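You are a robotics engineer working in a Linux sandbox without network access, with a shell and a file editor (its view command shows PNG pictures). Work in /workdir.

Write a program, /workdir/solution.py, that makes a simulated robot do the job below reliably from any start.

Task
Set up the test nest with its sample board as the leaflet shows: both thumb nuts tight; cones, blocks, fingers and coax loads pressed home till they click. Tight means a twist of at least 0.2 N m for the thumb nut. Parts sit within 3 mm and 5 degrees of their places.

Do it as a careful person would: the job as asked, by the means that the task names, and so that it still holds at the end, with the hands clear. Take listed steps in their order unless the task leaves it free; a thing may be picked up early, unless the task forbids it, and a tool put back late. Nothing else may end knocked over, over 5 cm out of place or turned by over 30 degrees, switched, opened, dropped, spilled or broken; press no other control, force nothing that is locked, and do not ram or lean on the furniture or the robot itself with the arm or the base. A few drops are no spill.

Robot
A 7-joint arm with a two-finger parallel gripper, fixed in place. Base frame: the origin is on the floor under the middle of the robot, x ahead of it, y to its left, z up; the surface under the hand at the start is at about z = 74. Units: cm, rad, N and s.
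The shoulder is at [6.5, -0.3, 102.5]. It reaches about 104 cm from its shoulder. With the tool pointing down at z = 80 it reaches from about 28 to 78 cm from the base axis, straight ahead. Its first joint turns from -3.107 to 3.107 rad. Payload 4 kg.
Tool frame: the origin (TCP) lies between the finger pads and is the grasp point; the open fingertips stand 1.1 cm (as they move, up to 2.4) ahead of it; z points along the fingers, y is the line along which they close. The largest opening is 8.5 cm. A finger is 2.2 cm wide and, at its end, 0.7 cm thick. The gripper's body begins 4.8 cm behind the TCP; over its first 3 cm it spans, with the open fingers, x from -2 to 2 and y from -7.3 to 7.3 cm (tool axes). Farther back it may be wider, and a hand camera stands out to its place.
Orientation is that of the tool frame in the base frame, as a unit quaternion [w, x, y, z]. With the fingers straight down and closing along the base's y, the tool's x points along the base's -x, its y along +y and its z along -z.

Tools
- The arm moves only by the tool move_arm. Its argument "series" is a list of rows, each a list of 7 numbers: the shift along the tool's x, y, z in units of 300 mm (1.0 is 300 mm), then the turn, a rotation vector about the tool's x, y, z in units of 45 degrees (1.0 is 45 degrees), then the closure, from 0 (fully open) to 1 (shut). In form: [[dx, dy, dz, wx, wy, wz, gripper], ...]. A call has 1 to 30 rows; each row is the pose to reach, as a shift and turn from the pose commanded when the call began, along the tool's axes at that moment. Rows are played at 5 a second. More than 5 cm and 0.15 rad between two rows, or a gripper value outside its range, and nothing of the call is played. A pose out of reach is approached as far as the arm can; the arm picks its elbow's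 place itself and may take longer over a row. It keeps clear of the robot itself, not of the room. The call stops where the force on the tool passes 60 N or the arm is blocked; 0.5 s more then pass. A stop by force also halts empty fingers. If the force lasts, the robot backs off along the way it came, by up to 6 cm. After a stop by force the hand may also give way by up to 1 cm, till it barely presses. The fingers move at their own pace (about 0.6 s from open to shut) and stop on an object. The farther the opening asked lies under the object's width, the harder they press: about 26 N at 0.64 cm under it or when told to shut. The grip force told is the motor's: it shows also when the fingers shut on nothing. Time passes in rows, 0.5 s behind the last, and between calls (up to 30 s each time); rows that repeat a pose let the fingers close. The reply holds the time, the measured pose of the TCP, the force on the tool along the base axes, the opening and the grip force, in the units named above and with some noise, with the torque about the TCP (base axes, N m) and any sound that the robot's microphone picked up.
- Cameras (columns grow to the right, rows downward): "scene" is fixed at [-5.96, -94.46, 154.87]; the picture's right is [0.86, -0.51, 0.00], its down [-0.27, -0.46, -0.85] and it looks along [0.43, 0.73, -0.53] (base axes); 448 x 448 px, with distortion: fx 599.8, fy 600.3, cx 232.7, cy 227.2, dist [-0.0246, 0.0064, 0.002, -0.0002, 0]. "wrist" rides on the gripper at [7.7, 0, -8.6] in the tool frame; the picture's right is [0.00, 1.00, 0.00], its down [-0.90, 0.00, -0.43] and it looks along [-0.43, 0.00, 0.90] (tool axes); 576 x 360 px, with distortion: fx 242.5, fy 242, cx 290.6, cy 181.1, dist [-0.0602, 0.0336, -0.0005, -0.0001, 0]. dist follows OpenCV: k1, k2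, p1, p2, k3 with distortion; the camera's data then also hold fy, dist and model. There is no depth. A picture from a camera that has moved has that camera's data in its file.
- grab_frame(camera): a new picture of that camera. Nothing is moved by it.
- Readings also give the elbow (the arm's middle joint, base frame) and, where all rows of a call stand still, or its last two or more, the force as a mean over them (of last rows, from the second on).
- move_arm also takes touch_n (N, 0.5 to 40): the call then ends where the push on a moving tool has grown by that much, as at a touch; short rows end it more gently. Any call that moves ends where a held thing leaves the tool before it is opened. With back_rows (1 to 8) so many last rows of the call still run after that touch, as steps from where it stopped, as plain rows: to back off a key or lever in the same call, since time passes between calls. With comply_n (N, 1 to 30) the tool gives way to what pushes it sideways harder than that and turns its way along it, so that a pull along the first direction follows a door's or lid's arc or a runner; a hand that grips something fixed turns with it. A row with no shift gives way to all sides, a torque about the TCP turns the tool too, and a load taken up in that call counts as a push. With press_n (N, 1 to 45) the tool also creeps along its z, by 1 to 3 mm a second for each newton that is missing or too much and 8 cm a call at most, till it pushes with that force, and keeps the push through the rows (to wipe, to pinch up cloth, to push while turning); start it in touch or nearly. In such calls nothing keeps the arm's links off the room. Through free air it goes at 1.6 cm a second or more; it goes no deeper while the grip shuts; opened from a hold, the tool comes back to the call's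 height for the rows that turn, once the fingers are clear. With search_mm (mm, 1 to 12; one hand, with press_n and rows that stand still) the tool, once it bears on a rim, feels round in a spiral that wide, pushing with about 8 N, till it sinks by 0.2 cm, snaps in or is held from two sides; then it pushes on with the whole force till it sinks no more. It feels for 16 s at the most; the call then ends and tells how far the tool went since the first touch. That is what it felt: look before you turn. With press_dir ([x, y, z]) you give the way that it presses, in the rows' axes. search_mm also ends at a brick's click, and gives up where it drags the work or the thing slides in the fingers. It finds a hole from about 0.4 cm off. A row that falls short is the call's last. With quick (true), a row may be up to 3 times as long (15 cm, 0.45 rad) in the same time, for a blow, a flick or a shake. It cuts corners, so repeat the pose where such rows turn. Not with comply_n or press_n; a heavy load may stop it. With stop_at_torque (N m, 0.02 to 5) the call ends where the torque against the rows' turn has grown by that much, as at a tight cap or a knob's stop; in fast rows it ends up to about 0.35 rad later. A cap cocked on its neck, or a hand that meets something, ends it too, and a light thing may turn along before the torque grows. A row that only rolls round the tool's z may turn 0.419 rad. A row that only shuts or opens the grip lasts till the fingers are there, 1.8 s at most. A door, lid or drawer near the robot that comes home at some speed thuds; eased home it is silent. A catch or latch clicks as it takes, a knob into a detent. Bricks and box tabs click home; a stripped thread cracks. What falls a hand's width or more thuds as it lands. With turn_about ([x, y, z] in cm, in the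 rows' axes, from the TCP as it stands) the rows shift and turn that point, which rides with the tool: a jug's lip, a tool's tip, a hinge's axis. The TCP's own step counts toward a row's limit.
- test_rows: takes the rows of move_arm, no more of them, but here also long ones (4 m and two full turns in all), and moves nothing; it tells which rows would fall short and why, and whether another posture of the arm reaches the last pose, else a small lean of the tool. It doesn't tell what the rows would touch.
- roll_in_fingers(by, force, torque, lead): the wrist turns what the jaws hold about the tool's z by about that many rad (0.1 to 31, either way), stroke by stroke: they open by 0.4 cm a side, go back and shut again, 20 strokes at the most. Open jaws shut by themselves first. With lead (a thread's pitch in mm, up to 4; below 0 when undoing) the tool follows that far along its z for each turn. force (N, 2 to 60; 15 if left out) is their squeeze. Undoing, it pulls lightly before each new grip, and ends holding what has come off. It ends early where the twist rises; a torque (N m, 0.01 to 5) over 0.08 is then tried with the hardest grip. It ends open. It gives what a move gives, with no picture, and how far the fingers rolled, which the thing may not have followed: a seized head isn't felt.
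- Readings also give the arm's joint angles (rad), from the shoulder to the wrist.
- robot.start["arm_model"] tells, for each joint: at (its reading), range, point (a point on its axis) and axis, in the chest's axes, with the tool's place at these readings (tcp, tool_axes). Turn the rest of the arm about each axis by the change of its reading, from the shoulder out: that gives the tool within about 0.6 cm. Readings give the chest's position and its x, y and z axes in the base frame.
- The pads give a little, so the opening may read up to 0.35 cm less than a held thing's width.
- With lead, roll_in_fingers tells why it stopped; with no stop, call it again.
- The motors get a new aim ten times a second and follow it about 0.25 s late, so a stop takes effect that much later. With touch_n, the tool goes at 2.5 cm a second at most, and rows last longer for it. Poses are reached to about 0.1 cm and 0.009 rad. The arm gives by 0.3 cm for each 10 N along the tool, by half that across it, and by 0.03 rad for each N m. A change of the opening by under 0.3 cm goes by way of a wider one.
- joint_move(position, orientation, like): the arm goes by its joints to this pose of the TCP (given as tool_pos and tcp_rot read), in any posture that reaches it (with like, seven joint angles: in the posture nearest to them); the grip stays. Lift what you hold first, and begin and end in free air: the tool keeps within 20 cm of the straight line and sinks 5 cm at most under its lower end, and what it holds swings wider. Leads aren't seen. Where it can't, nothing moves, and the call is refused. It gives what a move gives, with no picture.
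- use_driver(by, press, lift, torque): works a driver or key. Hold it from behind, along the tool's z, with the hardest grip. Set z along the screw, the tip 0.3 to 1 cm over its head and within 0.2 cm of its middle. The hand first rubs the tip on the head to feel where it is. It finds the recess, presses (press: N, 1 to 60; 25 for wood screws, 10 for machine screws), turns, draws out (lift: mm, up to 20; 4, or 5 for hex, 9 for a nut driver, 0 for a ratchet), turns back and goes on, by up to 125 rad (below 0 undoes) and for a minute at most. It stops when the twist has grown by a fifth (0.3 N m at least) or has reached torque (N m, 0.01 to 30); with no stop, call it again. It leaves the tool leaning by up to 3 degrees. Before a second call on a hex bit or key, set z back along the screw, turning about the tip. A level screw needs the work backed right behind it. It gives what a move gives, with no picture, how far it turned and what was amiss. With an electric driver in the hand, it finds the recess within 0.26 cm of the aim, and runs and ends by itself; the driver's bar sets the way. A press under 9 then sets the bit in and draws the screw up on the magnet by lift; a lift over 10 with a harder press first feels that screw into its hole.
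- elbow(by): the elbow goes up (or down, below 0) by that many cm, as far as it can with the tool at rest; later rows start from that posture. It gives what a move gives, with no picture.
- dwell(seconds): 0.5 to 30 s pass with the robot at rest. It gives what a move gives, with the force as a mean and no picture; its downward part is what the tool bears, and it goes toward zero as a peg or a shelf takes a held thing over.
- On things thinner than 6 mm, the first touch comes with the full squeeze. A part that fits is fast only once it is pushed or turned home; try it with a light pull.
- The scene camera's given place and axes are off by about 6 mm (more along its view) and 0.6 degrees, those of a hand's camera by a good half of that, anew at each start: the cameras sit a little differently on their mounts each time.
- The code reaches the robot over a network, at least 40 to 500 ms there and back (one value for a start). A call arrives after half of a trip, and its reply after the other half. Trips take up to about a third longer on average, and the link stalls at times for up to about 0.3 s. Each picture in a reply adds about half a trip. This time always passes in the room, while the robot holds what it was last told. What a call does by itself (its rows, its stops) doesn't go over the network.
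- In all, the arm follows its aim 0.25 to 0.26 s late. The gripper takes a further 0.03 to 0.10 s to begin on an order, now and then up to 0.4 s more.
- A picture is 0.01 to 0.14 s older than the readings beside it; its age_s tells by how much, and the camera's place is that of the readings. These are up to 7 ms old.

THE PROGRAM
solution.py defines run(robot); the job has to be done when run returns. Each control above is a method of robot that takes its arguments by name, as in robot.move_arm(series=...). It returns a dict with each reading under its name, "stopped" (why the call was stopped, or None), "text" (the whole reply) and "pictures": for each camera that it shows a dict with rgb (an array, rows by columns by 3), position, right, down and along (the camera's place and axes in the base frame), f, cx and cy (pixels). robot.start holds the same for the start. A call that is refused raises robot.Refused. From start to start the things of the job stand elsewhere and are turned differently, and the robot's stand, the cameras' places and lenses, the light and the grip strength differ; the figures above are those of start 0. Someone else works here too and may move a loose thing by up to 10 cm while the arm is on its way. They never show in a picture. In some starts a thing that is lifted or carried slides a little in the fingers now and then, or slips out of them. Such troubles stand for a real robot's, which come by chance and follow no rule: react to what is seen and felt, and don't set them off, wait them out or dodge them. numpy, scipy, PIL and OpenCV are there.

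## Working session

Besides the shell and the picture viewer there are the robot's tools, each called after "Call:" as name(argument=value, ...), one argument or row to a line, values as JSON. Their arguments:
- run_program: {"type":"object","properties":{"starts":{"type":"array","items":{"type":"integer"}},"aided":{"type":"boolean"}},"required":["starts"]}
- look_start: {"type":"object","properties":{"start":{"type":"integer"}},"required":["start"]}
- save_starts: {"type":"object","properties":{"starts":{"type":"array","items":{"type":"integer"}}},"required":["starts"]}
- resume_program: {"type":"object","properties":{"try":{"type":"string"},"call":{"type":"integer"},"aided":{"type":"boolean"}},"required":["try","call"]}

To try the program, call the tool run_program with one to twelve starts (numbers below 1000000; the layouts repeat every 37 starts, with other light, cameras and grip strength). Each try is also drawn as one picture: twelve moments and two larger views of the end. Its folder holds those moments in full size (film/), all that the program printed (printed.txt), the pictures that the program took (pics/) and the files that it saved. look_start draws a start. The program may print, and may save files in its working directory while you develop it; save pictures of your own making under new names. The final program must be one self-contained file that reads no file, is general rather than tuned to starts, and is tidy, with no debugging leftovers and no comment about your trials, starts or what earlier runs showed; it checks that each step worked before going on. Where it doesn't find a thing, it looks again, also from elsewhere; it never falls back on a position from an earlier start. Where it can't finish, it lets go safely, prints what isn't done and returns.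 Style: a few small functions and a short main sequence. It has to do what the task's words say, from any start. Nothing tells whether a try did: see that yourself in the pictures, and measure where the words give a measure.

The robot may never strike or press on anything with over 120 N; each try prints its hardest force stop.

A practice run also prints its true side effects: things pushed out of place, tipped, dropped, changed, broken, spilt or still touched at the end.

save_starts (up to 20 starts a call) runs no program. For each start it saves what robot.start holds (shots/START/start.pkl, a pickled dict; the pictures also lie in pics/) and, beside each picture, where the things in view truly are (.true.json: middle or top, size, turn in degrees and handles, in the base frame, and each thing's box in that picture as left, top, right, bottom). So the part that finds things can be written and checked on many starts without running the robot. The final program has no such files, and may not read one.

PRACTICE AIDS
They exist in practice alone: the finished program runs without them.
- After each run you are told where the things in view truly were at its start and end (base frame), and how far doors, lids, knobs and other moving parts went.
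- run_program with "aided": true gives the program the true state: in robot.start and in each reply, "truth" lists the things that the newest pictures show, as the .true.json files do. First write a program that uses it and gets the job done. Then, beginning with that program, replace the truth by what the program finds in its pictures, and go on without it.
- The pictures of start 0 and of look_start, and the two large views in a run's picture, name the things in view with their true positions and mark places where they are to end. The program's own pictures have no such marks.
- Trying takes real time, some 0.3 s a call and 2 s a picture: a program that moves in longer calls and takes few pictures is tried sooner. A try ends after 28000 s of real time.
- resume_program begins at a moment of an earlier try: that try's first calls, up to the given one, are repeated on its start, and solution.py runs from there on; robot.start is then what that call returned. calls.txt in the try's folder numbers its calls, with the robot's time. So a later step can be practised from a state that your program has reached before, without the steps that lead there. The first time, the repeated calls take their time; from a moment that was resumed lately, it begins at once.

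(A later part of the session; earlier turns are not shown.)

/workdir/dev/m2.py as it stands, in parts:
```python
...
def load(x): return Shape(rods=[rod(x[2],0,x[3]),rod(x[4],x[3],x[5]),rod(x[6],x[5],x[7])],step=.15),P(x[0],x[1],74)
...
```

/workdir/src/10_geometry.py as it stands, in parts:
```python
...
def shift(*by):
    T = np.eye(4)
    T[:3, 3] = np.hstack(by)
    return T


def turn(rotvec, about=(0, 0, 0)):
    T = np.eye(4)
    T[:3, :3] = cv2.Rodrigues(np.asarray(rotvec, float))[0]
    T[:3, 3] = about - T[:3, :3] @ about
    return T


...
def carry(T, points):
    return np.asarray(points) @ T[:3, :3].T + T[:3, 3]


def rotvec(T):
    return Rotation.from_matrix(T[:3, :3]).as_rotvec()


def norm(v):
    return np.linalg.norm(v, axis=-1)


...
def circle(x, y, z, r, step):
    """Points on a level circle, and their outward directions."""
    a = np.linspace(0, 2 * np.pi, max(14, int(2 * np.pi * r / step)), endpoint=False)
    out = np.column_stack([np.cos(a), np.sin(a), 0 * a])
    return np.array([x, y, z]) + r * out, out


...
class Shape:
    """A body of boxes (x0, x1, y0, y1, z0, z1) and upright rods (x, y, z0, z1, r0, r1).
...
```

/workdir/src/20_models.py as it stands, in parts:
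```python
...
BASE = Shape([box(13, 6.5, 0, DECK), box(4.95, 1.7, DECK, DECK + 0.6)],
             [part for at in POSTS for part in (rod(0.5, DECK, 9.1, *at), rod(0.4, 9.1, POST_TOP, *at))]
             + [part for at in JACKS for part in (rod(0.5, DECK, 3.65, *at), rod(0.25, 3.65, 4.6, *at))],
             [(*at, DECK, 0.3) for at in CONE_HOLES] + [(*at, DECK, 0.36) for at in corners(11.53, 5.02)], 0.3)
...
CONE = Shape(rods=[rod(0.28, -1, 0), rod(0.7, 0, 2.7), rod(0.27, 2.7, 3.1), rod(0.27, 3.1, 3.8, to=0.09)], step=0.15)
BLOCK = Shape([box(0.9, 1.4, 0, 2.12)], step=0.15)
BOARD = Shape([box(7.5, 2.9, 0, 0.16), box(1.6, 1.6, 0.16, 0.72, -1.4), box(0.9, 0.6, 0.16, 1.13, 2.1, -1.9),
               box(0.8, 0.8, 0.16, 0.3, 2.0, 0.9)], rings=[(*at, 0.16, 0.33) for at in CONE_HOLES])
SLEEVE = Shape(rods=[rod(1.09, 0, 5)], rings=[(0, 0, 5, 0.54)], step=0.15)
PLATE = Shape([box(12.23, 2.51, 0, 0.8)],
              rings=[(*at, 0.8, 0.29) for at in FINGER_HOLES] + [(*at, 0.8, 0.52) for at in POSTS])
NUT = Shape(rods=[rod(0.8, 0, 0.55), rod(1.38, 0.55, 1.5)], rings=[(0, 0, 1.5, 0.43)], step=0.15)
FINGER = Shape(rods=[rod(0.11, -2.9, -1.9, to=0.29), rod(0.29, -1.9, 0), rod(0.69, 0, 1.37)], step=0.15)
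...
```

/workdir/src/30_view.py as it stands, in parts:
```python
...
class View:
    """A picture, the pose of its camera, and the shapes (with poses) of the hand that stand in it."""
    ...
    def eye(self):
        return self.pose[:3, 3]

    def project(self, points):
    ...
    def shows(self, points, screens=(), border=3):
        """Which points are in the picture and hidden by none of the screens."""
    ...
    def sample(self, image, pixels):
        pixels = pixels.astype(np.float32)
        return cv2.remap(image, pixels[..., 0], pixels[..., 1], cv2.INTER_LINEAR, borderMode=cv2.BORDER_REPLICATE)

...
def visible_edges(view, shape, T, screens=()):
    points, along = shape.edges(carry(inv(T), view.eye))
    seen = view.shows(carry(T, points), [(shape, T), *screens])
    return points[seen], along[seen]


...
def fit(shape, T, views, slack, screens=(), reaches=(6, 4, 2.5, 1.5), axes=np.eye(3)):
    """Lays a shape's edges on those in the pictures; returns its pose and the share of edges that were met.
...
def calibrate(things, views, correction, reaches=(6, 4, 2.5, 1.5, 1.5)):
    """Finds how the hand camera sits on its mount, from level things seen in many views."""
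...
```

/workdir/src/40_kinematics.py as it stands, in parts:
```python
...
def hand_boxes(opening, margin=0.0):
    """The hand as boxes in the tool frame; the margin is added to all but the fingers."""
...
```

View /workdir/v/a.png

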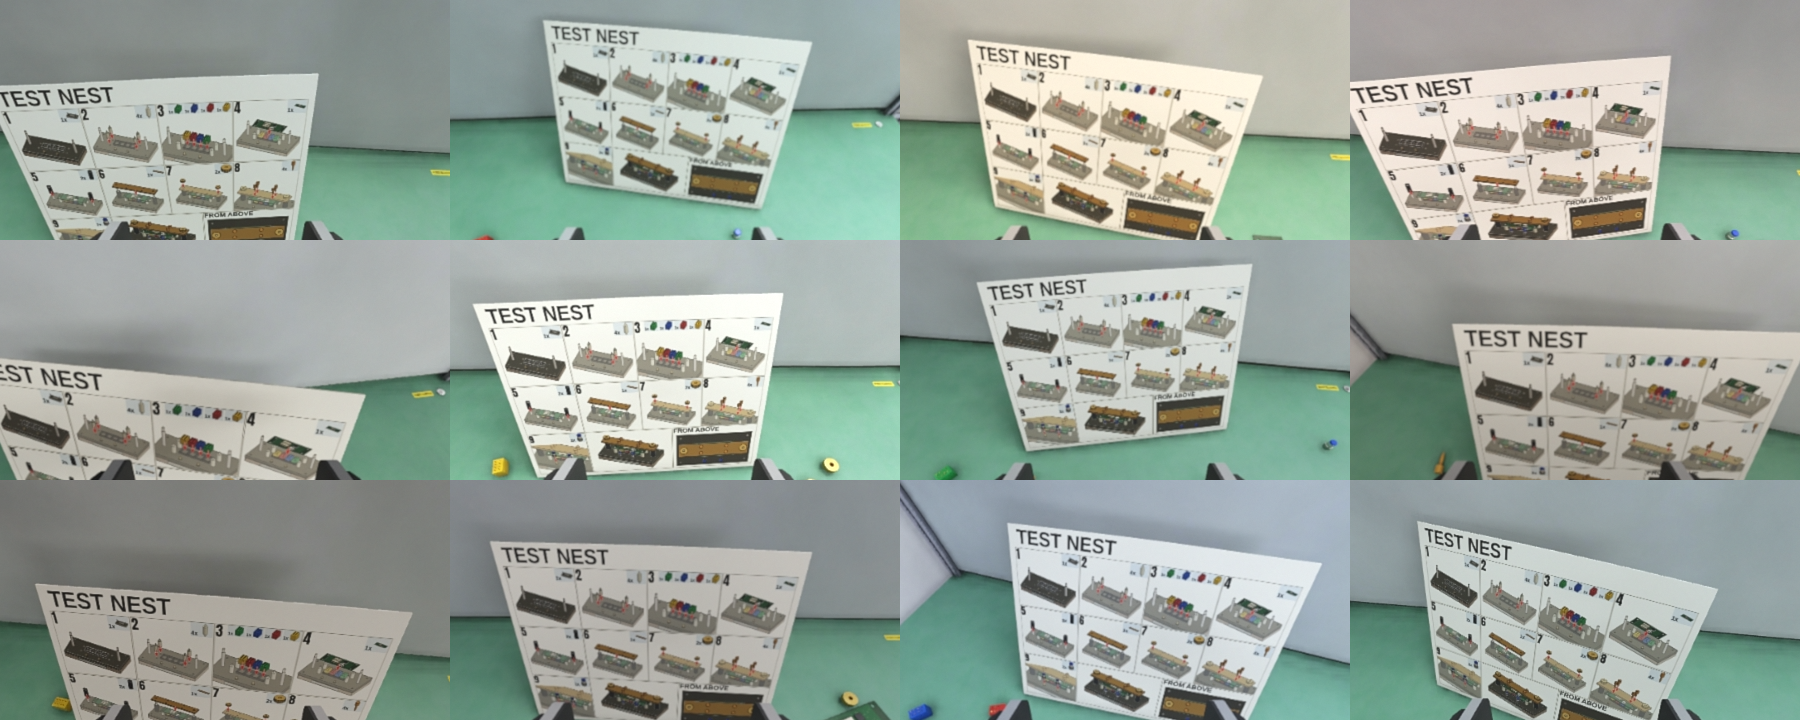

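```bash
cd /workdir && ls shots/0 shots/0/pics runs/009_start0 runs/007_start0 | head -150; python3 - <<'E'
import json,glob
for f in sorted(glob.glob('shots/0/**/*.true.json',recursive=True)):
    d=json.load(open(f)); print(f)
    for t in (d if isinstance(d,list) else d.get('things',d)): print('  ',t)
E
cat dev/meas.py dev/mont.py; tail -40 solution.py
```

```text
runs/007_start0:
B0.pkl
B0.png
B1.pkl
B1.png
B10.pkl
B10.png
B11.pkl
B11.png
B12.pkl
B12.png
B2.pkl
B2.png
B3.pkl
B3.png
B4.pkl
B4.png
B5.pkl
B5.png
B6.pkl
B6.png
B7.pkl
B7.png
B8.pkl
B8.png
B9.pkl
B9.png
BL0.pkl
BL0.png
BL1.pkl
BL1.png
BL2.pkl
BL2.png
BL3.pkl
BL3.png
BL4.pkl
BL4.png
BO0.pkl
BO0.png
BO1.pkl
BO1.png
BO2.pkl
BO2.png
BO3.pkl
BO3.png
BO4.pkl
BO4.png
FI0.pkl
FI0.png
FI1.pkl
FI1.png
FI2.pkl
FI2.png
FI3.pkl
FI3.png
FI4.pkl
FI4.png
G0.pkl
G0.png
G1.pkl
G1.png
G2.pkl
G2.png
HO0.pkl
HO0.png
HO1.pkl
HO1.png
HO2.pkl
HO2.png
HO3.pkl
HO3.png
HO4.pkl
HO4.png
LO0.pkl
LO0.png
LO1.pkl
LO1.png
LO2.pkl
LO2.png
LO3.pkl
LO3.png
LO4.pkl
LO4.png
NU0.pkl
NU0.png
NU1.pkl
NU1.png
NU2.pkl
NU2.png
NU3.pkl
NU3.png
NU4.pkl
NU4.png
PL0.pkl
PL0.png
PL1.pkl
PL1.png
PL2.pkl
PL2.png
PL3.pkl
PL3.png
PL4.pkl
PL4.png
SL0.pkl
SL0.png
SL1.pkl
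SL1.png
SL2.pkl
SL2.png
SL3.pkl
SL3.png
SL4.pkl
SL4.png
W0.pkl
W0.png
W1.pkl
W1.png
W2.pkl
W2.png
calls.txt
film
film.png
pics
printed.txt
solution.py

runs/009_start0:
LF.pkl
S0.pkl
S1.pkl
S10.pkl
S11.pkl
S2.pkl
S3.pkl
S4.pkl
S5.pkl
S6.pkl
S7.pkl
S8.pkl
S9.pkl
calls.txt
film
film.png
pics
printed.txt
solution.py
start.pkl

shots/0:
pics
shots/0/pics/000_scene.true.json
   {'name': 'test nest base', 'centre': [47.3, 6.5, 79.3], 'size': [26.0, 13.0, 10.7], 'yaw': -39.0, 'tilt': 0, 'foot_top_z': [74.0, 84.7], 'box': [145, 219, 266, 282]}
   {'name': 'sample board', 'centre': [37.1, -24.6, 76.0], 'size': [15.0, 5.8, 1.2], 'yaw': 176.0, 'tilt': 20, 'foot_top_z': [74.3, 77.7], 'box': [199, 337, 283, 376]}
   {'name': 'spacer sleeve', 'centre': [59.3, 53.8, 76.5], 'size': [2.2, 2.2, 5.0], 'yaw': -93.0, 'tilt': 0, 'foot_top_z': [74.0, 79.0], 'box': [163, 155, 171, 173]}
   {'name': 'spacer sleeve', 'centre': [49.1, 48.9, 76.5], 'size': [2.2, 2.2, 5.0], 'yaw': 164.0, 'tilt': 0, 'foot_top_z': [74.0, 79.0], 'box': [137, 169, 146, 189]}
   {'name': 'press plate', 'centre': [49.5, -20.5, 76.0], 'size': [24.4, 5.0, 0.8], 'yaw': -90.0, 'tilt': 0, 'foot_top_z': [75.6, 76.4], 'box': [240, 280, 331, 361]}
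   {'name': 'guide cone', 'centre': [37.0, 48.0, 78.8], 'size': [1.4, 1.4, 4.8], 'yaw': -90.0, 'tilt': 0, 'foot_top_z': [76.4, 81.2], 'box': [98, 175, 104, 189]}
   {'name': 'guide cone', 'centre': [37.0, 43.0, 78.8], 'size': [1.4, 1.4, 4.8], 'yaw': -90.0, 'tilt': 0, 'foot_top_z': [76.4, 81.2], 'box': [105, 183, 111, 196]}
   {'name': 'guide cone', 'centre': [37.0, 38.0, 78.8], 'size': [1.4, 1.4, 4.8], 'yaw': -90.0, 'tilt': 0, 'foot_top_z': [76.4, 81.2], 'box': [112, 190, 118, 205]}
   {'name': 'guide cone', 'centre': [37.0, 33.0, 78.8], 'size': [1.4, 1.4, 4.8], 'yaw': -90.0, 'tilt': 0, 'foot_top_z': [76.4, 81.2], 'box': [118, 199, 125, 213]}
   {'name': 'probe block', 'centre': [52.7, 40.9, 75.3], 'size': [1.8, 2.8, 2.6], 'yaw': 103.0, 'tilt': 0, 'foot_top_z': [74.0, 76.6], 'box': [159, 186, 171, 198]}
   {'name': 'probe block', 'centre': [59.5, 25.4, 75.3], 'size': [1.8, 2.8, 2.6], 'yaw': -132.0, 'tilt': 0, 'foot_top_z': [74.0, 76.6], 'box': [208, 204, 220, 215]}
   {'name': 'probe block', 'centre': [65.9, 19.0, 75.3], 'size': [1.8, 2.8, 2.6], 'yaw': 112.0, 'tilt': 0, 'foot_top_z': [74.0, 76.6], 'box': [242, 207, 254, 220]}
   {'name': 'probe block', 'centre': [68.3, 41.1, 75.3], 'size': [1.8, 2.8, 2.6], 'yaw': 45.0, 'tilt': 0, 'foot_top_z': [74.0, 76.6], 'box': [209, 172, 220, 183]}
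   {'name': 'thumb nut', 'centre': [72.8, -16.6, 74.7], 'size': [2.8, 2.8, 1.5], 'yaw': -163.0, 'tilt': 0, 'foot_top_z': [74.0, 75.5], 'box': [352, 270, 366, 282]}
   {'name': 'thumb nut', 'centre': [60.4, -37.3, 74.7], 'size': [2.8, 2.8, 1.5], 'yaw': 145.0, 'tilt': 0, 'foot_top_z': [74.0, 75.5], 'box': [374, 346, 389, 360]}
   {'name': 'push finger', 'centre': [32.9, 35.6, 74.7], 'size': [1.4, 1.4, 4.3], 'yaw': -177.0, 'tilt': 90, 'foot_top_z': [73.8, 75.5], 'box': [101, 216, 110, 226]}
shots/0/pics/000_wrist.true.json
   {'name': 'test nest base', 'centre': [47.3, 6.5, 79.3], 'size': [26.0, 13.0, 10.7], 'yaw': -39.0, 'tilt': 0, 'foot_top_z': [74.0, 84.7], 'box': [92, 139, 209, 271]}
   {'name': 'sample board', 'centre': [37.1, -24.6, 76.0], 'size': [15.0, 5.8, 1.2], 'yaw': 176.0, 'tilt': 20, 'foot_top_z': [74.3, 77.7], 'box': [-6, 171, 7, 196]}
   {'name': 'spacer sleeve', 'centre': [59.3, 53.8, 76.5], 'size': [2.2, 2.2, 5.0], 'yaw': -93.0, 'tilt': 0, 'foot_top_z': [74.0, 79.0], 'box': [362, 244, 375, 267]}
   {'name': 'spacer sleeve', 'centre': [49.1, 48.9, 76.5], 'size': [2.2, 2.2, 5.0], 'yaw': 164.0, 'tilt': 0, 'foot_top_z': [74.0, 79.0], 'box': [346, 206, 363, 228]}
   {'name': 'press plate', 'centre': [49.5, -20.5, 76.0], 'size': [24.4, 5.0, 0.8], 'yaw': -90.0, 'tilt': 0, 'foot_top_z': [75.6, 76.4], 'box': [-6, 206, 88, 229]}
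   {'name': 'guide cone', 'centre': [37.0, 48.0, 78.8], 'size': [1.4, 1.4, 4.8], 'yaw': -90.0, 'tilt': 0, 'foot_top_z': [76.4, 81.2], 'box': [354, 160, 366, 173]}
   {'name': 'guide cone', 'centre': [37.0, 43.0, 78.8], 'size': [1.4, 1.4, 4.8], 'yaw': -90.0, 'tilt': 0, 'foot_top_z': [76.4, 81.2], 'box': [326, 159, 336, 173]}
   {'name': 'guide cone', 'centre': [37.0, 38.0, 78.8], 'size': [1.4, 1.4, 4.8], 'yaw': -90.0, 'tilt': 0, 'foot_top_z': [76.4, 81.2], 'box': [298, 159, 307, 173]}
   {'name': 'guide cone', 'centre': [37.0, 33.0, 78.8], 'size': [1.4, 1.4, 4.8], 'yaw': -90.0, 'tilt': 0, 'foot_top_z': [76.4, 81.2], 'box': [269, 159, 278, 173]}
   {'name': 'probe block', 'centre': [52.7, 40.9, 75.3], 'size': [1.8, 2.8, 2.6], 'yaw': 103.0, 'tilt': 0, 'foot_top_z': [74.0, 76.6], 'box': [308, 218, 320, 236]}
   {'name': 'probe block', 'centre': [59.5, 25.4, 75.3], 'size': [1.8, 2.8, 2.6], 'yaw': -132.0, 'tilt': 0, 'foot_top_z': [74.0, 76.6], 'box': [238, 243, 253, 260]}
   {'name': 'probe block', 'centre': [65.9, 19.0, 75.3], 'size': [1.8, 2.8, 2.6], 'yaw': 112.0, 'tilt': 0, 'foot_top_z': [74.0, 76.6], 'box': [213, 263, 228, 280]}
   {'name': 'probe block', 'centre': [68.3, 41.1, 75.3], 'size': [1.8, 2.8, 2.6], 'yaw': 45.0, 'tilt': 0, 'foot_top_z': [74.0, 76.6], 'box': [305, 271, 319, 287]}
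   {'name': 'thumb nut', 'centre': [72.8, -16.6, 74.7], 'size': [2.8, 2.8, 1.5], 'yaw': -163.0, 'tilt': 0, 'foot_top_z': [74.0, 75.5], 'box': [80, 285, 95, 295]}
   {'name': 'thumb nut', 'centre': [60.4, -37.3, 74.7], 'size': [2.8, 2.8, 1.5], 'yaw': 145.0, 'tilt': 0, 'foot_top_z': [74.0, 75.5]}
   {'name': 'push finger', 'centre': [32.9, 35.6, 74.7], 'size': [1.4, 1.4, 4.3], 'yaw': -177.0, 'tilt': 90, 'foot_top_z': [73.8, 75.5], 'box': [276, 133, 301, 141]}
import pickle,time
exec(open('/workdir/src/10_geometry.py').read()); exec(open('/workdir/src/30_view.py').read())
from scipy.optimize import minimize
np.set_printoptions(precision=3,suppress=True,linewidth=200)
def L(n,run='007_start0'): return pickle.load(open(f'/workdir/runs/{run}/{n}.pkl','rb'))
HAND=Shape([(-1.2,1.2,4.2,6,-4,1.2),(-1.2,1.2,-6,-4.2,-4,1.2),(-2,2,-8,8,-9,-2.6)],step=1)
def V(n,corr=np.eye(4),run='007_start0'):
    p=L(n,run); T=shift(p['tool_pos']); T[:3,:3]=p['R']; return View(p,corr,[(HAND,T)])
class Th:
    def __init__(s,shape,pose): s.shape=shape; s.pose=pose
    at=property(lambda s:s.pose[:3,3])
def draw(view,items,S=3,crop=None):
    im=cv2.resize(view.rgb[:,:,::-1],None,fx=S,fy=S,interpolation=cv2.INTER_CUBIC)
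    for sh,T in items:
        e=visible_edges(view,sh,T,[i for i in items if i[1] is not T])[0]
        if len(e):
            for u in view.project(carry(T,e)): cv2.circle(im,tuple(int(x) for x in ((u+.5)*S-.5)*16),14,(255,0,255),-1,cv2.LINE_AA,4)
    if crop is not None:
        c,w,h=crop; u=view.project(np.array([c],float))[0]*S; im=cv2.getRectSubPix(im,(w,h),(float(u[0]),float(u[1])))
    return im
def dims(make,x0,views,sig=None,verbose=True):
    """make(x)->(shape,T); Gauss-Newton by nearest model points"""
    x=np.array(x0,float); sig=np.full(len(x),0.5) if sig is None else np.array(sig,float)
    for reach in (4,3,2,1.5,1.5,1.5):
        O=[];W=[];J=[]
        sh,T=make(x); alts=[make(x+1e-4*e) for e in np.eye(len(x))]
        for v in views:
            p,a=sh.edges(carry(inv(T),v.eye)); seen=v.shows(carry(T,p),[(sh,T)]); P=carry(T,p[seen])
            if len(P)<3: continue
            o,s,g=edge_offsets(v,P,a[seen]@T[:3,:3].T,reach); j=[]
            for s2,T2 in alts:
                p2=carry(T2,s2.edges(carry(inv(T2),v.eye))[0])
                if len(p2)==len(p): d=p2[seen]-P
                else:
                    from scipy.spatial import cKDTree
                    d=p2[cKDTree(p2).query(P)[1]]-P
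                j.append(np.clip((d*g).sum(1)/1e-4,-500,500))
            O.append(o);W.append(s);J.append(np.array(j).T)
        O,W,J=map(np.concatenate,(O,W,J))
        x=x+robust_step(O,W,J,reach,1/sig**2,x-x0)
    if verbose: print(x,'score',np.mean(W*np.exp(-(O/.8)**2)).round(2),'mad',np.median(np.abs(O[W>.5])).round(2))
    return x
def rect(v,T,w,h,s,gam=.75):
    gx,gy=np.meshgrid((np.arange(int(w*s))+.5)/s-w/2,h/2-(np.arange(int(h*s))+.5)/s)
    uv=v.project(carry(T,np.c_[gx.ravel(),gy.ravel(),0*gx.ravel()])).reshape(*gx.shape,2).astype(np.float32)
    im=cv2.remap(v.rgb[:,:,::-1],uv[...,0],uv[...,1],cv2.INTER_CUBIC)
    im=(255*(im/255.)**gam).astype(np.uint8)
    for x in range(-int(w/2),int(w/2)+1):
        for y in range(-int(h/2),int(h/2)+1):
            cv2.circle(im,(int((x+w/2)*s),int((h/2-y)*s)),2 if (x%5==0 and y%5==0) else 1,(0,0,255),-1)
    return im
def P(x,y,z,yaw=0): return shift(x,y,z)@turn(yaw*Z)
import sys,cv2,numpy as np
# usage: mont.py out cols scale crop(x0,y0,x1,y1|-) files...
out,cols,sc,crop=sys.argv[1],int(sys.argv[2]),float(sys.argv[3]),sys.argv[4]
ims=[]
for f in sys.argv[5:]:
    im=cv2.imread(f)
    if crop!='-':
        x0,y0,x1,y1=map(int,crop.split(',')); im=im[y0:y1,x0:x1]
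    ims.append(cv2.resize(im,None,fx=sc,fy=sc,interpolation=cv2.INTER_CUBIC if sc>1 else cv2.INTER_AREA))
h=max(i.shape[0] for i in ims); w=max(i.shape[1] for i in ims)
ims=[cv2.copyMakeBorder(i,0,h-i.shape[0],0,w-i.shape[1],cv2.BORDER_CONSTANT) for i in ims]
while len(ims)%cols: ims.append(ims[0]*0)
cv2.imwrite(out,np.vstack([np.hstack(ims[i:i+cols]) for i in range(0,len(ims),cols)]))
            rows=[]
            for T in poses[k:k+30]:
                D=inv(s.aim)@T; rows.append([float(x) for x in (*D[:3,3]/30,*rotvec(D)/(np.pi/4),s.closure)])
            rep=s.note(s.robot.move_arm(series=rows,**kw)); s.aim=T
            if rep['stopped'] or 'out of reach' in rep['text'] or 'press_n' in kw:
                s.aim=s.pose; return rep
        return rep
    def line(s,T,step=4.5,hold=0,**kw):
        d,a=apart(s.aim,T); n=int(max(1,np.ceil(d/step),np.ceil(a/.14)))
        return s.play([between(s.aim,T,k/n) for k in range(1,n+1)]+[T]*hold,**kw)
    def jm(s,T):
        x,y,z,w=Rotation.from_matrix(T[:3,:3]).as_quat()
        s.note(s.robot.joint_move(position=T[:3,3].tolist(),orientation=[w,x,y,z],like=joints_for(T).tolist())); s.aim=T
    def shot(s,name,cam='wrist'):
        rep=s.robot.grab_frame(camera=cam); pic=dict(rep['pictures'][cam]); pic['tool_pos']=s.pose[:3,3]; pic['R']=s.pose[:3,:3]; pic['truth']=rep.get('truth'); pic['grip']=s.rep['grip_width']
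        pickle.dump(pic,open(name+'.pkl','wb')); return pic
np.set_printoptions(precision=3,suppress=True,linewidth=200)
def spot(az,r,tilt,z=105): return shift(6,0,0)@turn(az*Z)@shift(r,0,z)@turn(-tilt*Y)@DOWN
def run(robot):
    a=Arm(robot); pickle.dump(dict(robot.start),open('start.pkl','wb'))
    sc=View(robot.start['pictures']['scene']); rgb=sc.rgb.astype(float)
    v,u=np.nonzero((rgb[...,1]>1.12*rgb[...,0])&(rgb[...,1]>1.08*rgb[...,2]))
    P=sc.on_level(np.c_[u,v][::7],BENCH)-SHOULDER; P=P[norm(P[:,:2])<90]
    az=np.arctan2(P[:,1],P[:,0]); lo,hi=np.percentile(az,[1.5,98.5]); 
    if robot.start['tool_pos'][1]>0: lo,hi=hi,lo
    poses=[spot(z,32,.19) for z in spread(lo,hi,.5)]+[spot(z,60,.4) for z in spread(hi*.9+lo*.1,lo*.9+hi*.1,.36)]
    a.line(shift(0,0,max(0,105-a.aim[2,3]))@a.aim)
    a.jm(poses[0])
    for k,T in enumerate(poses):
        r=a.line(T,hold=1); a.shot(f'S{k}')
        if r['stopped'] or 'out of' in r['text']: print(r['text'])
    a.line(spot((lo+hi)/2,58,1.0,108),hold=1); a.shot('LF')
    print(np.degrees([lo,hi]),len(poses),a.rep['joint angles'],a.rep['time'])
    if robot.start['tool_pos'][0] in (28.78,37.6):
        T=spot(0,45,0,95); a.line(T); rng=np.random.default_rng(0)
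        for d in (.05,.15,.4,1.,3.):
            E=[]
            for k in range(8):
                T=shift(d*unit(rng.normal(size=3)))@T; a.line(T); E.append((a.pose-T)[:3,3])
            print(d,np.mean(E,0),np.std(E,0),np.array(E)[:,0])
```

View /workdir/start0/pics/000_scene.png

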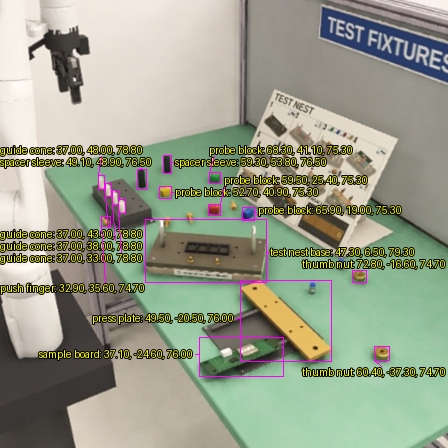

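```bash
cd /workdir && cat > dev/sv.py <<'E'
import pickle,time,glob,json,sys,os
for f in sorted(glob.glob('/workdir/src/[1-5]*.py')): exec(compile(open(f).read(),f,'exec'))
np.set_printoptions(precision=2,suppress=True,linewidth=200)
def P(x,y,z,yaw=0): return shift(x,y,z)@turn(yaw*Z)
def load(k,run='009'):
    d=f'/workdir/runs/{run}_start{k}/'; pics=[pickle.load(open(d+f'S{i}.pkl','rb')) for i in range(len(glob.glob(d+'S*.pkl')))]
    hand=Shape(hand_boxes(8.54,0)[:10].reshape(-1,6)+np.tile([-.25,.25],3),step=1)
    views=[]
    for p in pics:
        T=shift(p['tool_pos']); T[:3,:3]=p['R']; views.append(View(p,np.eye(4),[(hand,T)]))
    truth=json.load(open(f'/workdir/shots/{k%37}/pics/000_scene.true.json'))
    truth=truth if isinstance(truth,list) else truth['things']
    for p in pics:
        for t in p['truth'] or []:
            if not any(o['name']==t['name'] and norm(np.subtract(o['centre'],t['centre']))<.6 for o in truth): truth.append(t)
    return views,truth
E
cat > dev/t1.py <<'E'
exec(open('/workdir/dev/sv.py').read())
gx,gy=np.meshgrid(np.arange(-75,85,.25),np.arange(100,0,-.25)); G=np.c_[gy.ravel(),-gx.ravel()+10,0*gx.ravel()+75]
for k in range(12):
    views,truth=load(k); B=[]
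    st=[]
    for v in views:
        c=v.rgb[::4,::4].reshape(-1,3).astype(float); g=c[(c[:,1]>1.12*c[:,0])&(c[:,1]>1.05*c[:,2])]; B.append(np.median(g,0))
        if k in (0,2,5,9):
            im=v.sample(v.rgb,v.project(G).reshape(*gx.shape,2)).astype(np.float32); im[~v.shows(G).reshape(gx.shape)]=np.nan; st.append(im)
    B=np.array(B); print(k,B.mean(0),B[:,1],(B/B[:,1:2]).mean(0),(B/B[:,1:2]).std(0)*10)
    if st: cv2.imwrite(f'v/o{k}.png',np.nan_to_num(np.nanmedian(st,0))[...,::-1].astype(np.uint8))
E
python3 dev/t1.py 2>/dev/null; python3 dev/mont.py v/a.png 2 1.4 - v/o0.png v/o2.png v/o5.png v/o9.png
```

```text
0 [128.17 181.67 154.12] [184. 196. 187. 185. 179. 191. 211. 184. 181. 170. 159. 153.] [0.7  1.   0.85] [0.14 0.   0.15]
1 [119.27 176.55 152.82] [158. 185. 172. 180. 180. 195. 178. 180. 175. 165. 174.] [0.68 1.   0.87] [0.12 0.   0.14]
2 [147.92 198.5  158.67] [206. 199. 221. 195. 201. 197. 180. 179. 182. 204. 210. 208.] [0.74 1.   0.8 ] [0.12 0.   0.1 ]
3 [130.67 177.   150.08] [185. 191. 181. 180. 166. 166. 181. 167. 165. 169. 186. 187.] [0.74 1.   0.85] [0.06 0.   0.08]
4 [ 80.42 118.96  98.17] [105.   95.  108.  120.5 124.  105.  119.  114.  119.  143.  150.  125. ] [0.67 1.   0.82] [0.13 0.   0.12]
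5 [139.83 197.83 168.58] [195. 191. 192. 212. 195. 208. 222. 201. 206. 184. 184. 184.] [0.71 1.   0.85] [0.12 0.   0.13]
6 [123.  176.2 153.6] [164. 174. 179. 187. 179. 196. 179. 173. 165. 166.] [0.7  1.   0.87] [0.11 0.   0.13]
7 [118.75 161.58 135.75] [179. 184. 192. 167. 172. 152. 150. 143. 147. 147. 165. 141.] [0.73 1.   0.84] [0.12 0.   0.1 ]
8 [104.5  143.31 120.08] [146. 139. 147. 152. 144. 154. 147. 137. 153. 137. 131. 135. 141.] [0.73 1.   0.84] [0.14 0.   0.16]
9 [111.54 158.67 138.25] [181. 159. 165. 160. 152. 156. 146. 142. 140. 155. 173. 175.] [0.7  1.   0.87] [0.1  0.   0.12]
10 [118.5 176.2 162.8] [173. 179. 187. 184. 180. 176. 188. 166. 160. 169.] [0.67 1.   0.92] [0.09 0.   0.09]
11 [114.46 169.75 148.92] [156. 181. 179. 184. 181. 176. 169. 176. 171. 153. 150. 161.] [0.67 1.   0.88] [0.12 0.   0.15]
```

View /workdir/v/a.png

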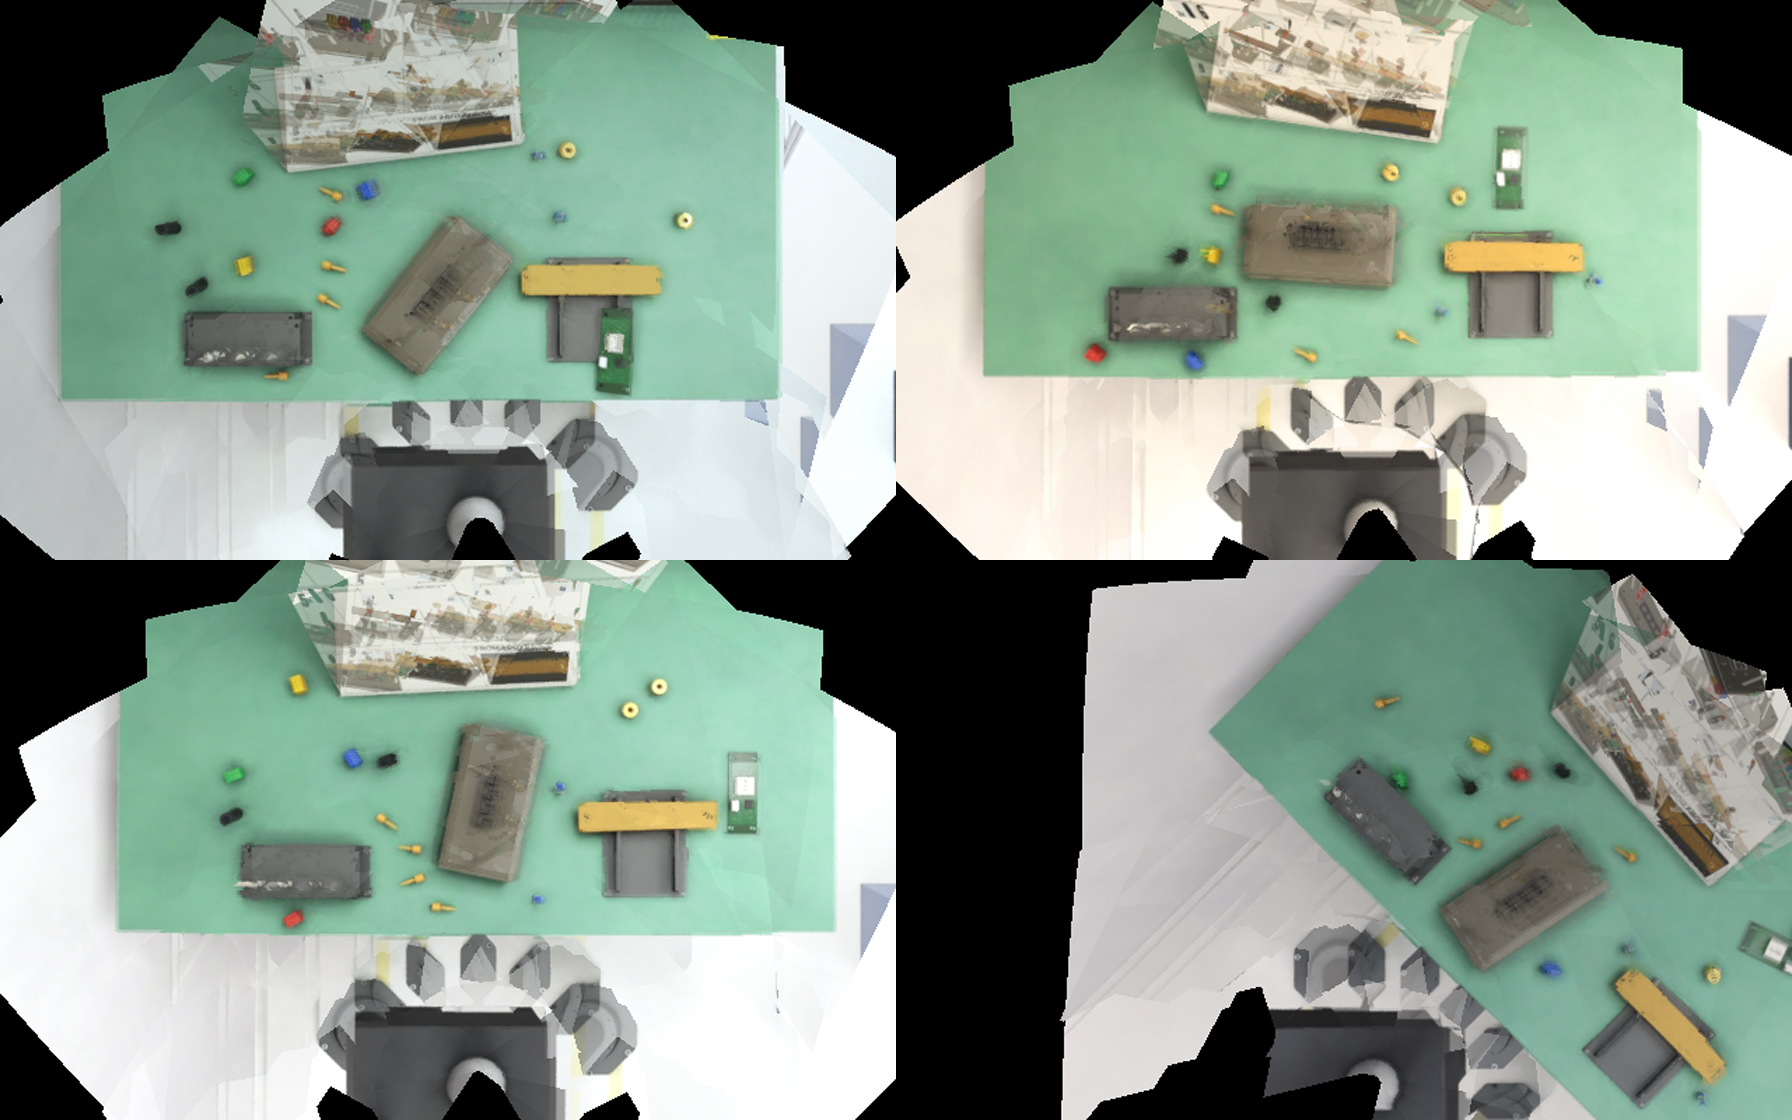

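```bash
cd /workdir && cat >> dev/sv.py <<'E'
class Th:
    def __init__(s,shape,pose,name=''): s.shape=shape; s.pose=pose; s.name=name
    at=property(lambda s:s.pose[:3,3])
SH={'test nest base':BASE,'sample board':BOARD,'spacer sleeve':SLEEVE,'press plate':PLATE,'guide cone':CONE,'probe block':BLOCK,'thumb nut':NUT,'push finger':FINGER}
def true_things(truth):
    out=[]
    for t in truth:
        sh=SH.get(t['name'])
        if sh is None: print('other',t); continue
        c=np.array(t['centre']); y=np.radians(t['yaw'])
        if t['name']=='push finger':
            if t['tilt']<80: continue
            T=P(*c,y)@turn(np.pi/2*X)@shift(-sh.middle)
        elif t['tilt']>2: continue
        else: T=P(c[0],c[1],t['foot_top_z'][0]+(1 if sh is CONE else 0),y)
        out.append(Th(sh,T,t['name']))
    return out
def draw(view,items,S=3,crop=None):
    im=cv2.resize(view.rgb[:,:,::-1],None,fx=S,fy=S,interpolation=cv2.INTER_CUBIC)
    for sh,T in items:
        e=visible_edges(view,sh,T,[i for i in items if i[1] is not T])[0]
        if len(e):
            for u in view.project(carry(T,e)): cv2.circle(im,tuple(int(x) for x in ((u+.5)*S-.5)*16),11,(255,0,255),-1,cv2.LINE_AA,4)
    if crop is not None:
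        c,w,h=crop; u=view.project(np.array([c],float))[0]*S; im=cv2.getRectSubPix(im,(w,h),(float(u[0]),float(u[1])))
    return im
E
cat > dev/t2.py <<'E'
exec(open('/workdir/dev/sv.py').read())
D={}
for k in range(12):
    views,truth=load(k); th=true_things(truth)
    c=calibrate([t for t in th if t.shape in (BASE,PLATE)],views,np.eye(4))
    print(k,c[:3,3],rotvec(c)*100)
    for t in th:
        t.pose,s=fit(t.shape,t.pose,views,np.array([.3,.3,0,0,0,.1]),reaches=(3,2,1.5))
        C=[]
        for v in views:
            c=v.rgb[::4,::4].reshape(-1,3).astype(float); b=np.median(c[(c[:,1]>1.12*c[:,0])&(c[:,1]>1.05*c[:,2])],0)
            pts=t.shape.skin*1.0; pts=pts[::max(1,len(pts)//200)]; pts=t.shape.middle+(pts-t.shape.middle)*(.6 if t.shape.radius<5 else .9); pts=carry(t.pose,pts); pts=pts[v.shows(pts)]
            if len(pts): C.append(v.sample(v.rgb,v.project(pts)[None])[0]/b*(126,180,153))
        C=np.vstack(C); n=t.name; m=np.median(C,0)
        if n=='probe block': n=['red','green','blue'][m.argmax()] if not(m[1]>1.6*m[2] and m[0]>m[1]) else 'yellow'
        D.setdefault(n,[]).append((C,s))
    for v in views:
        c=v.rgb[::4,::4].reshape(-1,3).astype(float); b=np.median(c[(c[:,1]>1.12*c[:,0])&(c[:,1]>1.05*c[:,2])],0)
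pickle.dump(D,open('dev/col.pkl','wb'))
for n,L in D.items():
    C=np.vstack([c for c,s in L])+10; f=np.c_[np.log(C[:,0]/C[:,1]),np.log(C[:,2]/C[:,1]),C.max(1)-10]
    print(n,len(L),'score',np.percentile([s for c,s in L],[0,50]),*[np.percentile(f[:,i],[5,25,50,75,95]) for i in range(3)])
E
time python3 dev/t2.py
```

```text
0 [0.22 0.07 0.15] [-0.1  -0.02  0.19]
1 [ 0.17 -0.39 -0.25] [-0.36  0.17  0.07]
2 [ 0.29 -0.09 -0.03] [ 0.51  0.62 -0.16]
3 [0.06 0.02 0.76] [-0.21  0.29  0.48]
4 [-0.18  0.2   0.82] [-0.11  0.08 -0.07]
5 [ 0.19  0.24 -0.22] [ 0.2  -0.27 -0.29]
6 [ 0.   -0.07  0.17] [ 0.   -0.11 -0.08]
7 [0.15 0.23 0.86] [0.08 0.22 0.11]
8 [ 0.22 -0.18 -0.02] [-0.22 -0.04 -0.52]
9 [0.47 0.11 0.49] [ 0.49  0.07 -0.26]
10 [0.14 0.13 0.27] [-0.25  0.39 -0.24]
11 [-0.04  0.14 -0.12] [-0.22 -1.09 -0.07]
test nest base 12 score [0.62 0.7 ] [-0.03 -0.    0.02  0.04  0.09] [-0.19 -0.15 -0.1  -0.06 -0.02] [ 42.32  91.1  108.29 135.54 161.19]
spacer sleeve 24 score [0.62 0.73] [-0.23 -0.16 -0.11 -0.04  0.02] [-0.11 -0.07 -0.04  0.    0.04] [24.84 39.48 45.42 60.   82.14]
press plate 12 score [0.69 0.76] [0.11 0.13 0.15 0.16 0.26] [-0.61 -0.58 -0.57 -0.55 -0.49] [144.53 195.36 202.95 210.35 243.23]
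guide cone 48 score [0.57 0.66] [-0.04 -0.02 -0.    0.02  0.04] [-0.09 -0.08 -0.06 -0.05 -0.03] [144.81 190.21 209.72 227.46 253.56]
yellow 12 score [0.59 0.72] [0.06 0.09 0.11 0.13 0.2 ] [-1.36 -1.23 -1.1  -0.92 -0.64] [140.97 191.67 218.48 235.57 250.71]
red 12 score [0.61 0.72] [0.56 0.78 0.91 1.01 1.09] [-0.17 -0.12 -0.1  -0.07 -0.03] [114.22 170.75 199.41 215.01 230.8 ]
blue 12 score [0.69 0.77] [-0.63 -0.51 -0.39 -0.29 -0.2 ] [0.37 0.5  0.57 0.64 0.7 ] [112.84 168.2  195.5  212.45 230.  ]
green 12 score [0.68 0.72] [-1.14 -0.96 -0.82 -0.69 -0.52] [-0.69 -0.62 -0.57 -0.5  -0.39] [ 95.42 150.94 173.84 187.83 200.24]
thumb nut 24 score [0.64 0.68] [-0.05  0.01  0.07  0.13  0.22] [-0.79 -0.64 -0.52 -0.29 -0.06] [114.4  177.39 209.38 248.38 274.5 ]
push finger 13 score [0.3  0.69] [0.06 0.15 0.18 0.22 0.3 ] [-0.74 -0.61 -0.55 -0.47 -0.35] [113.59 168.   194.25 212.02 236.39]
sample board 8 score [0.66 0.72] [-0.61 -0.39 -0.16 -0.04  0.03] [-0.44 -0.3  -0.13 -0.06  0.01] [ 81.33 111.5  143.33 204.85 273.68]
real	0m49.494s
user	0m46.904s
sys	0m0.167s
```

```bash
cd /workdir && cat > dev/t3.py <<'E'
exec(open('/workdir/dev/meas.py').read())
rows=[]
for n in ('LO','BL','NU','FI','SL'):
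    r=[]
    for i in range(5):
        p=L(f'{n}{i}'); im=p['rgb'][:,:,::-1]
        r.append(cv2.resize(im[181-55:181+55,290-55:290+55],None,fx=2.6,fy=2.6,interpolation=cv2.INTER_CUBIC))
    rows.append(np.hstack(r))
cv2.imwrite('v/a.png',np.vstack(rows[:4]))
E
python3 dev/t3.py
```

```text
(no output)
```

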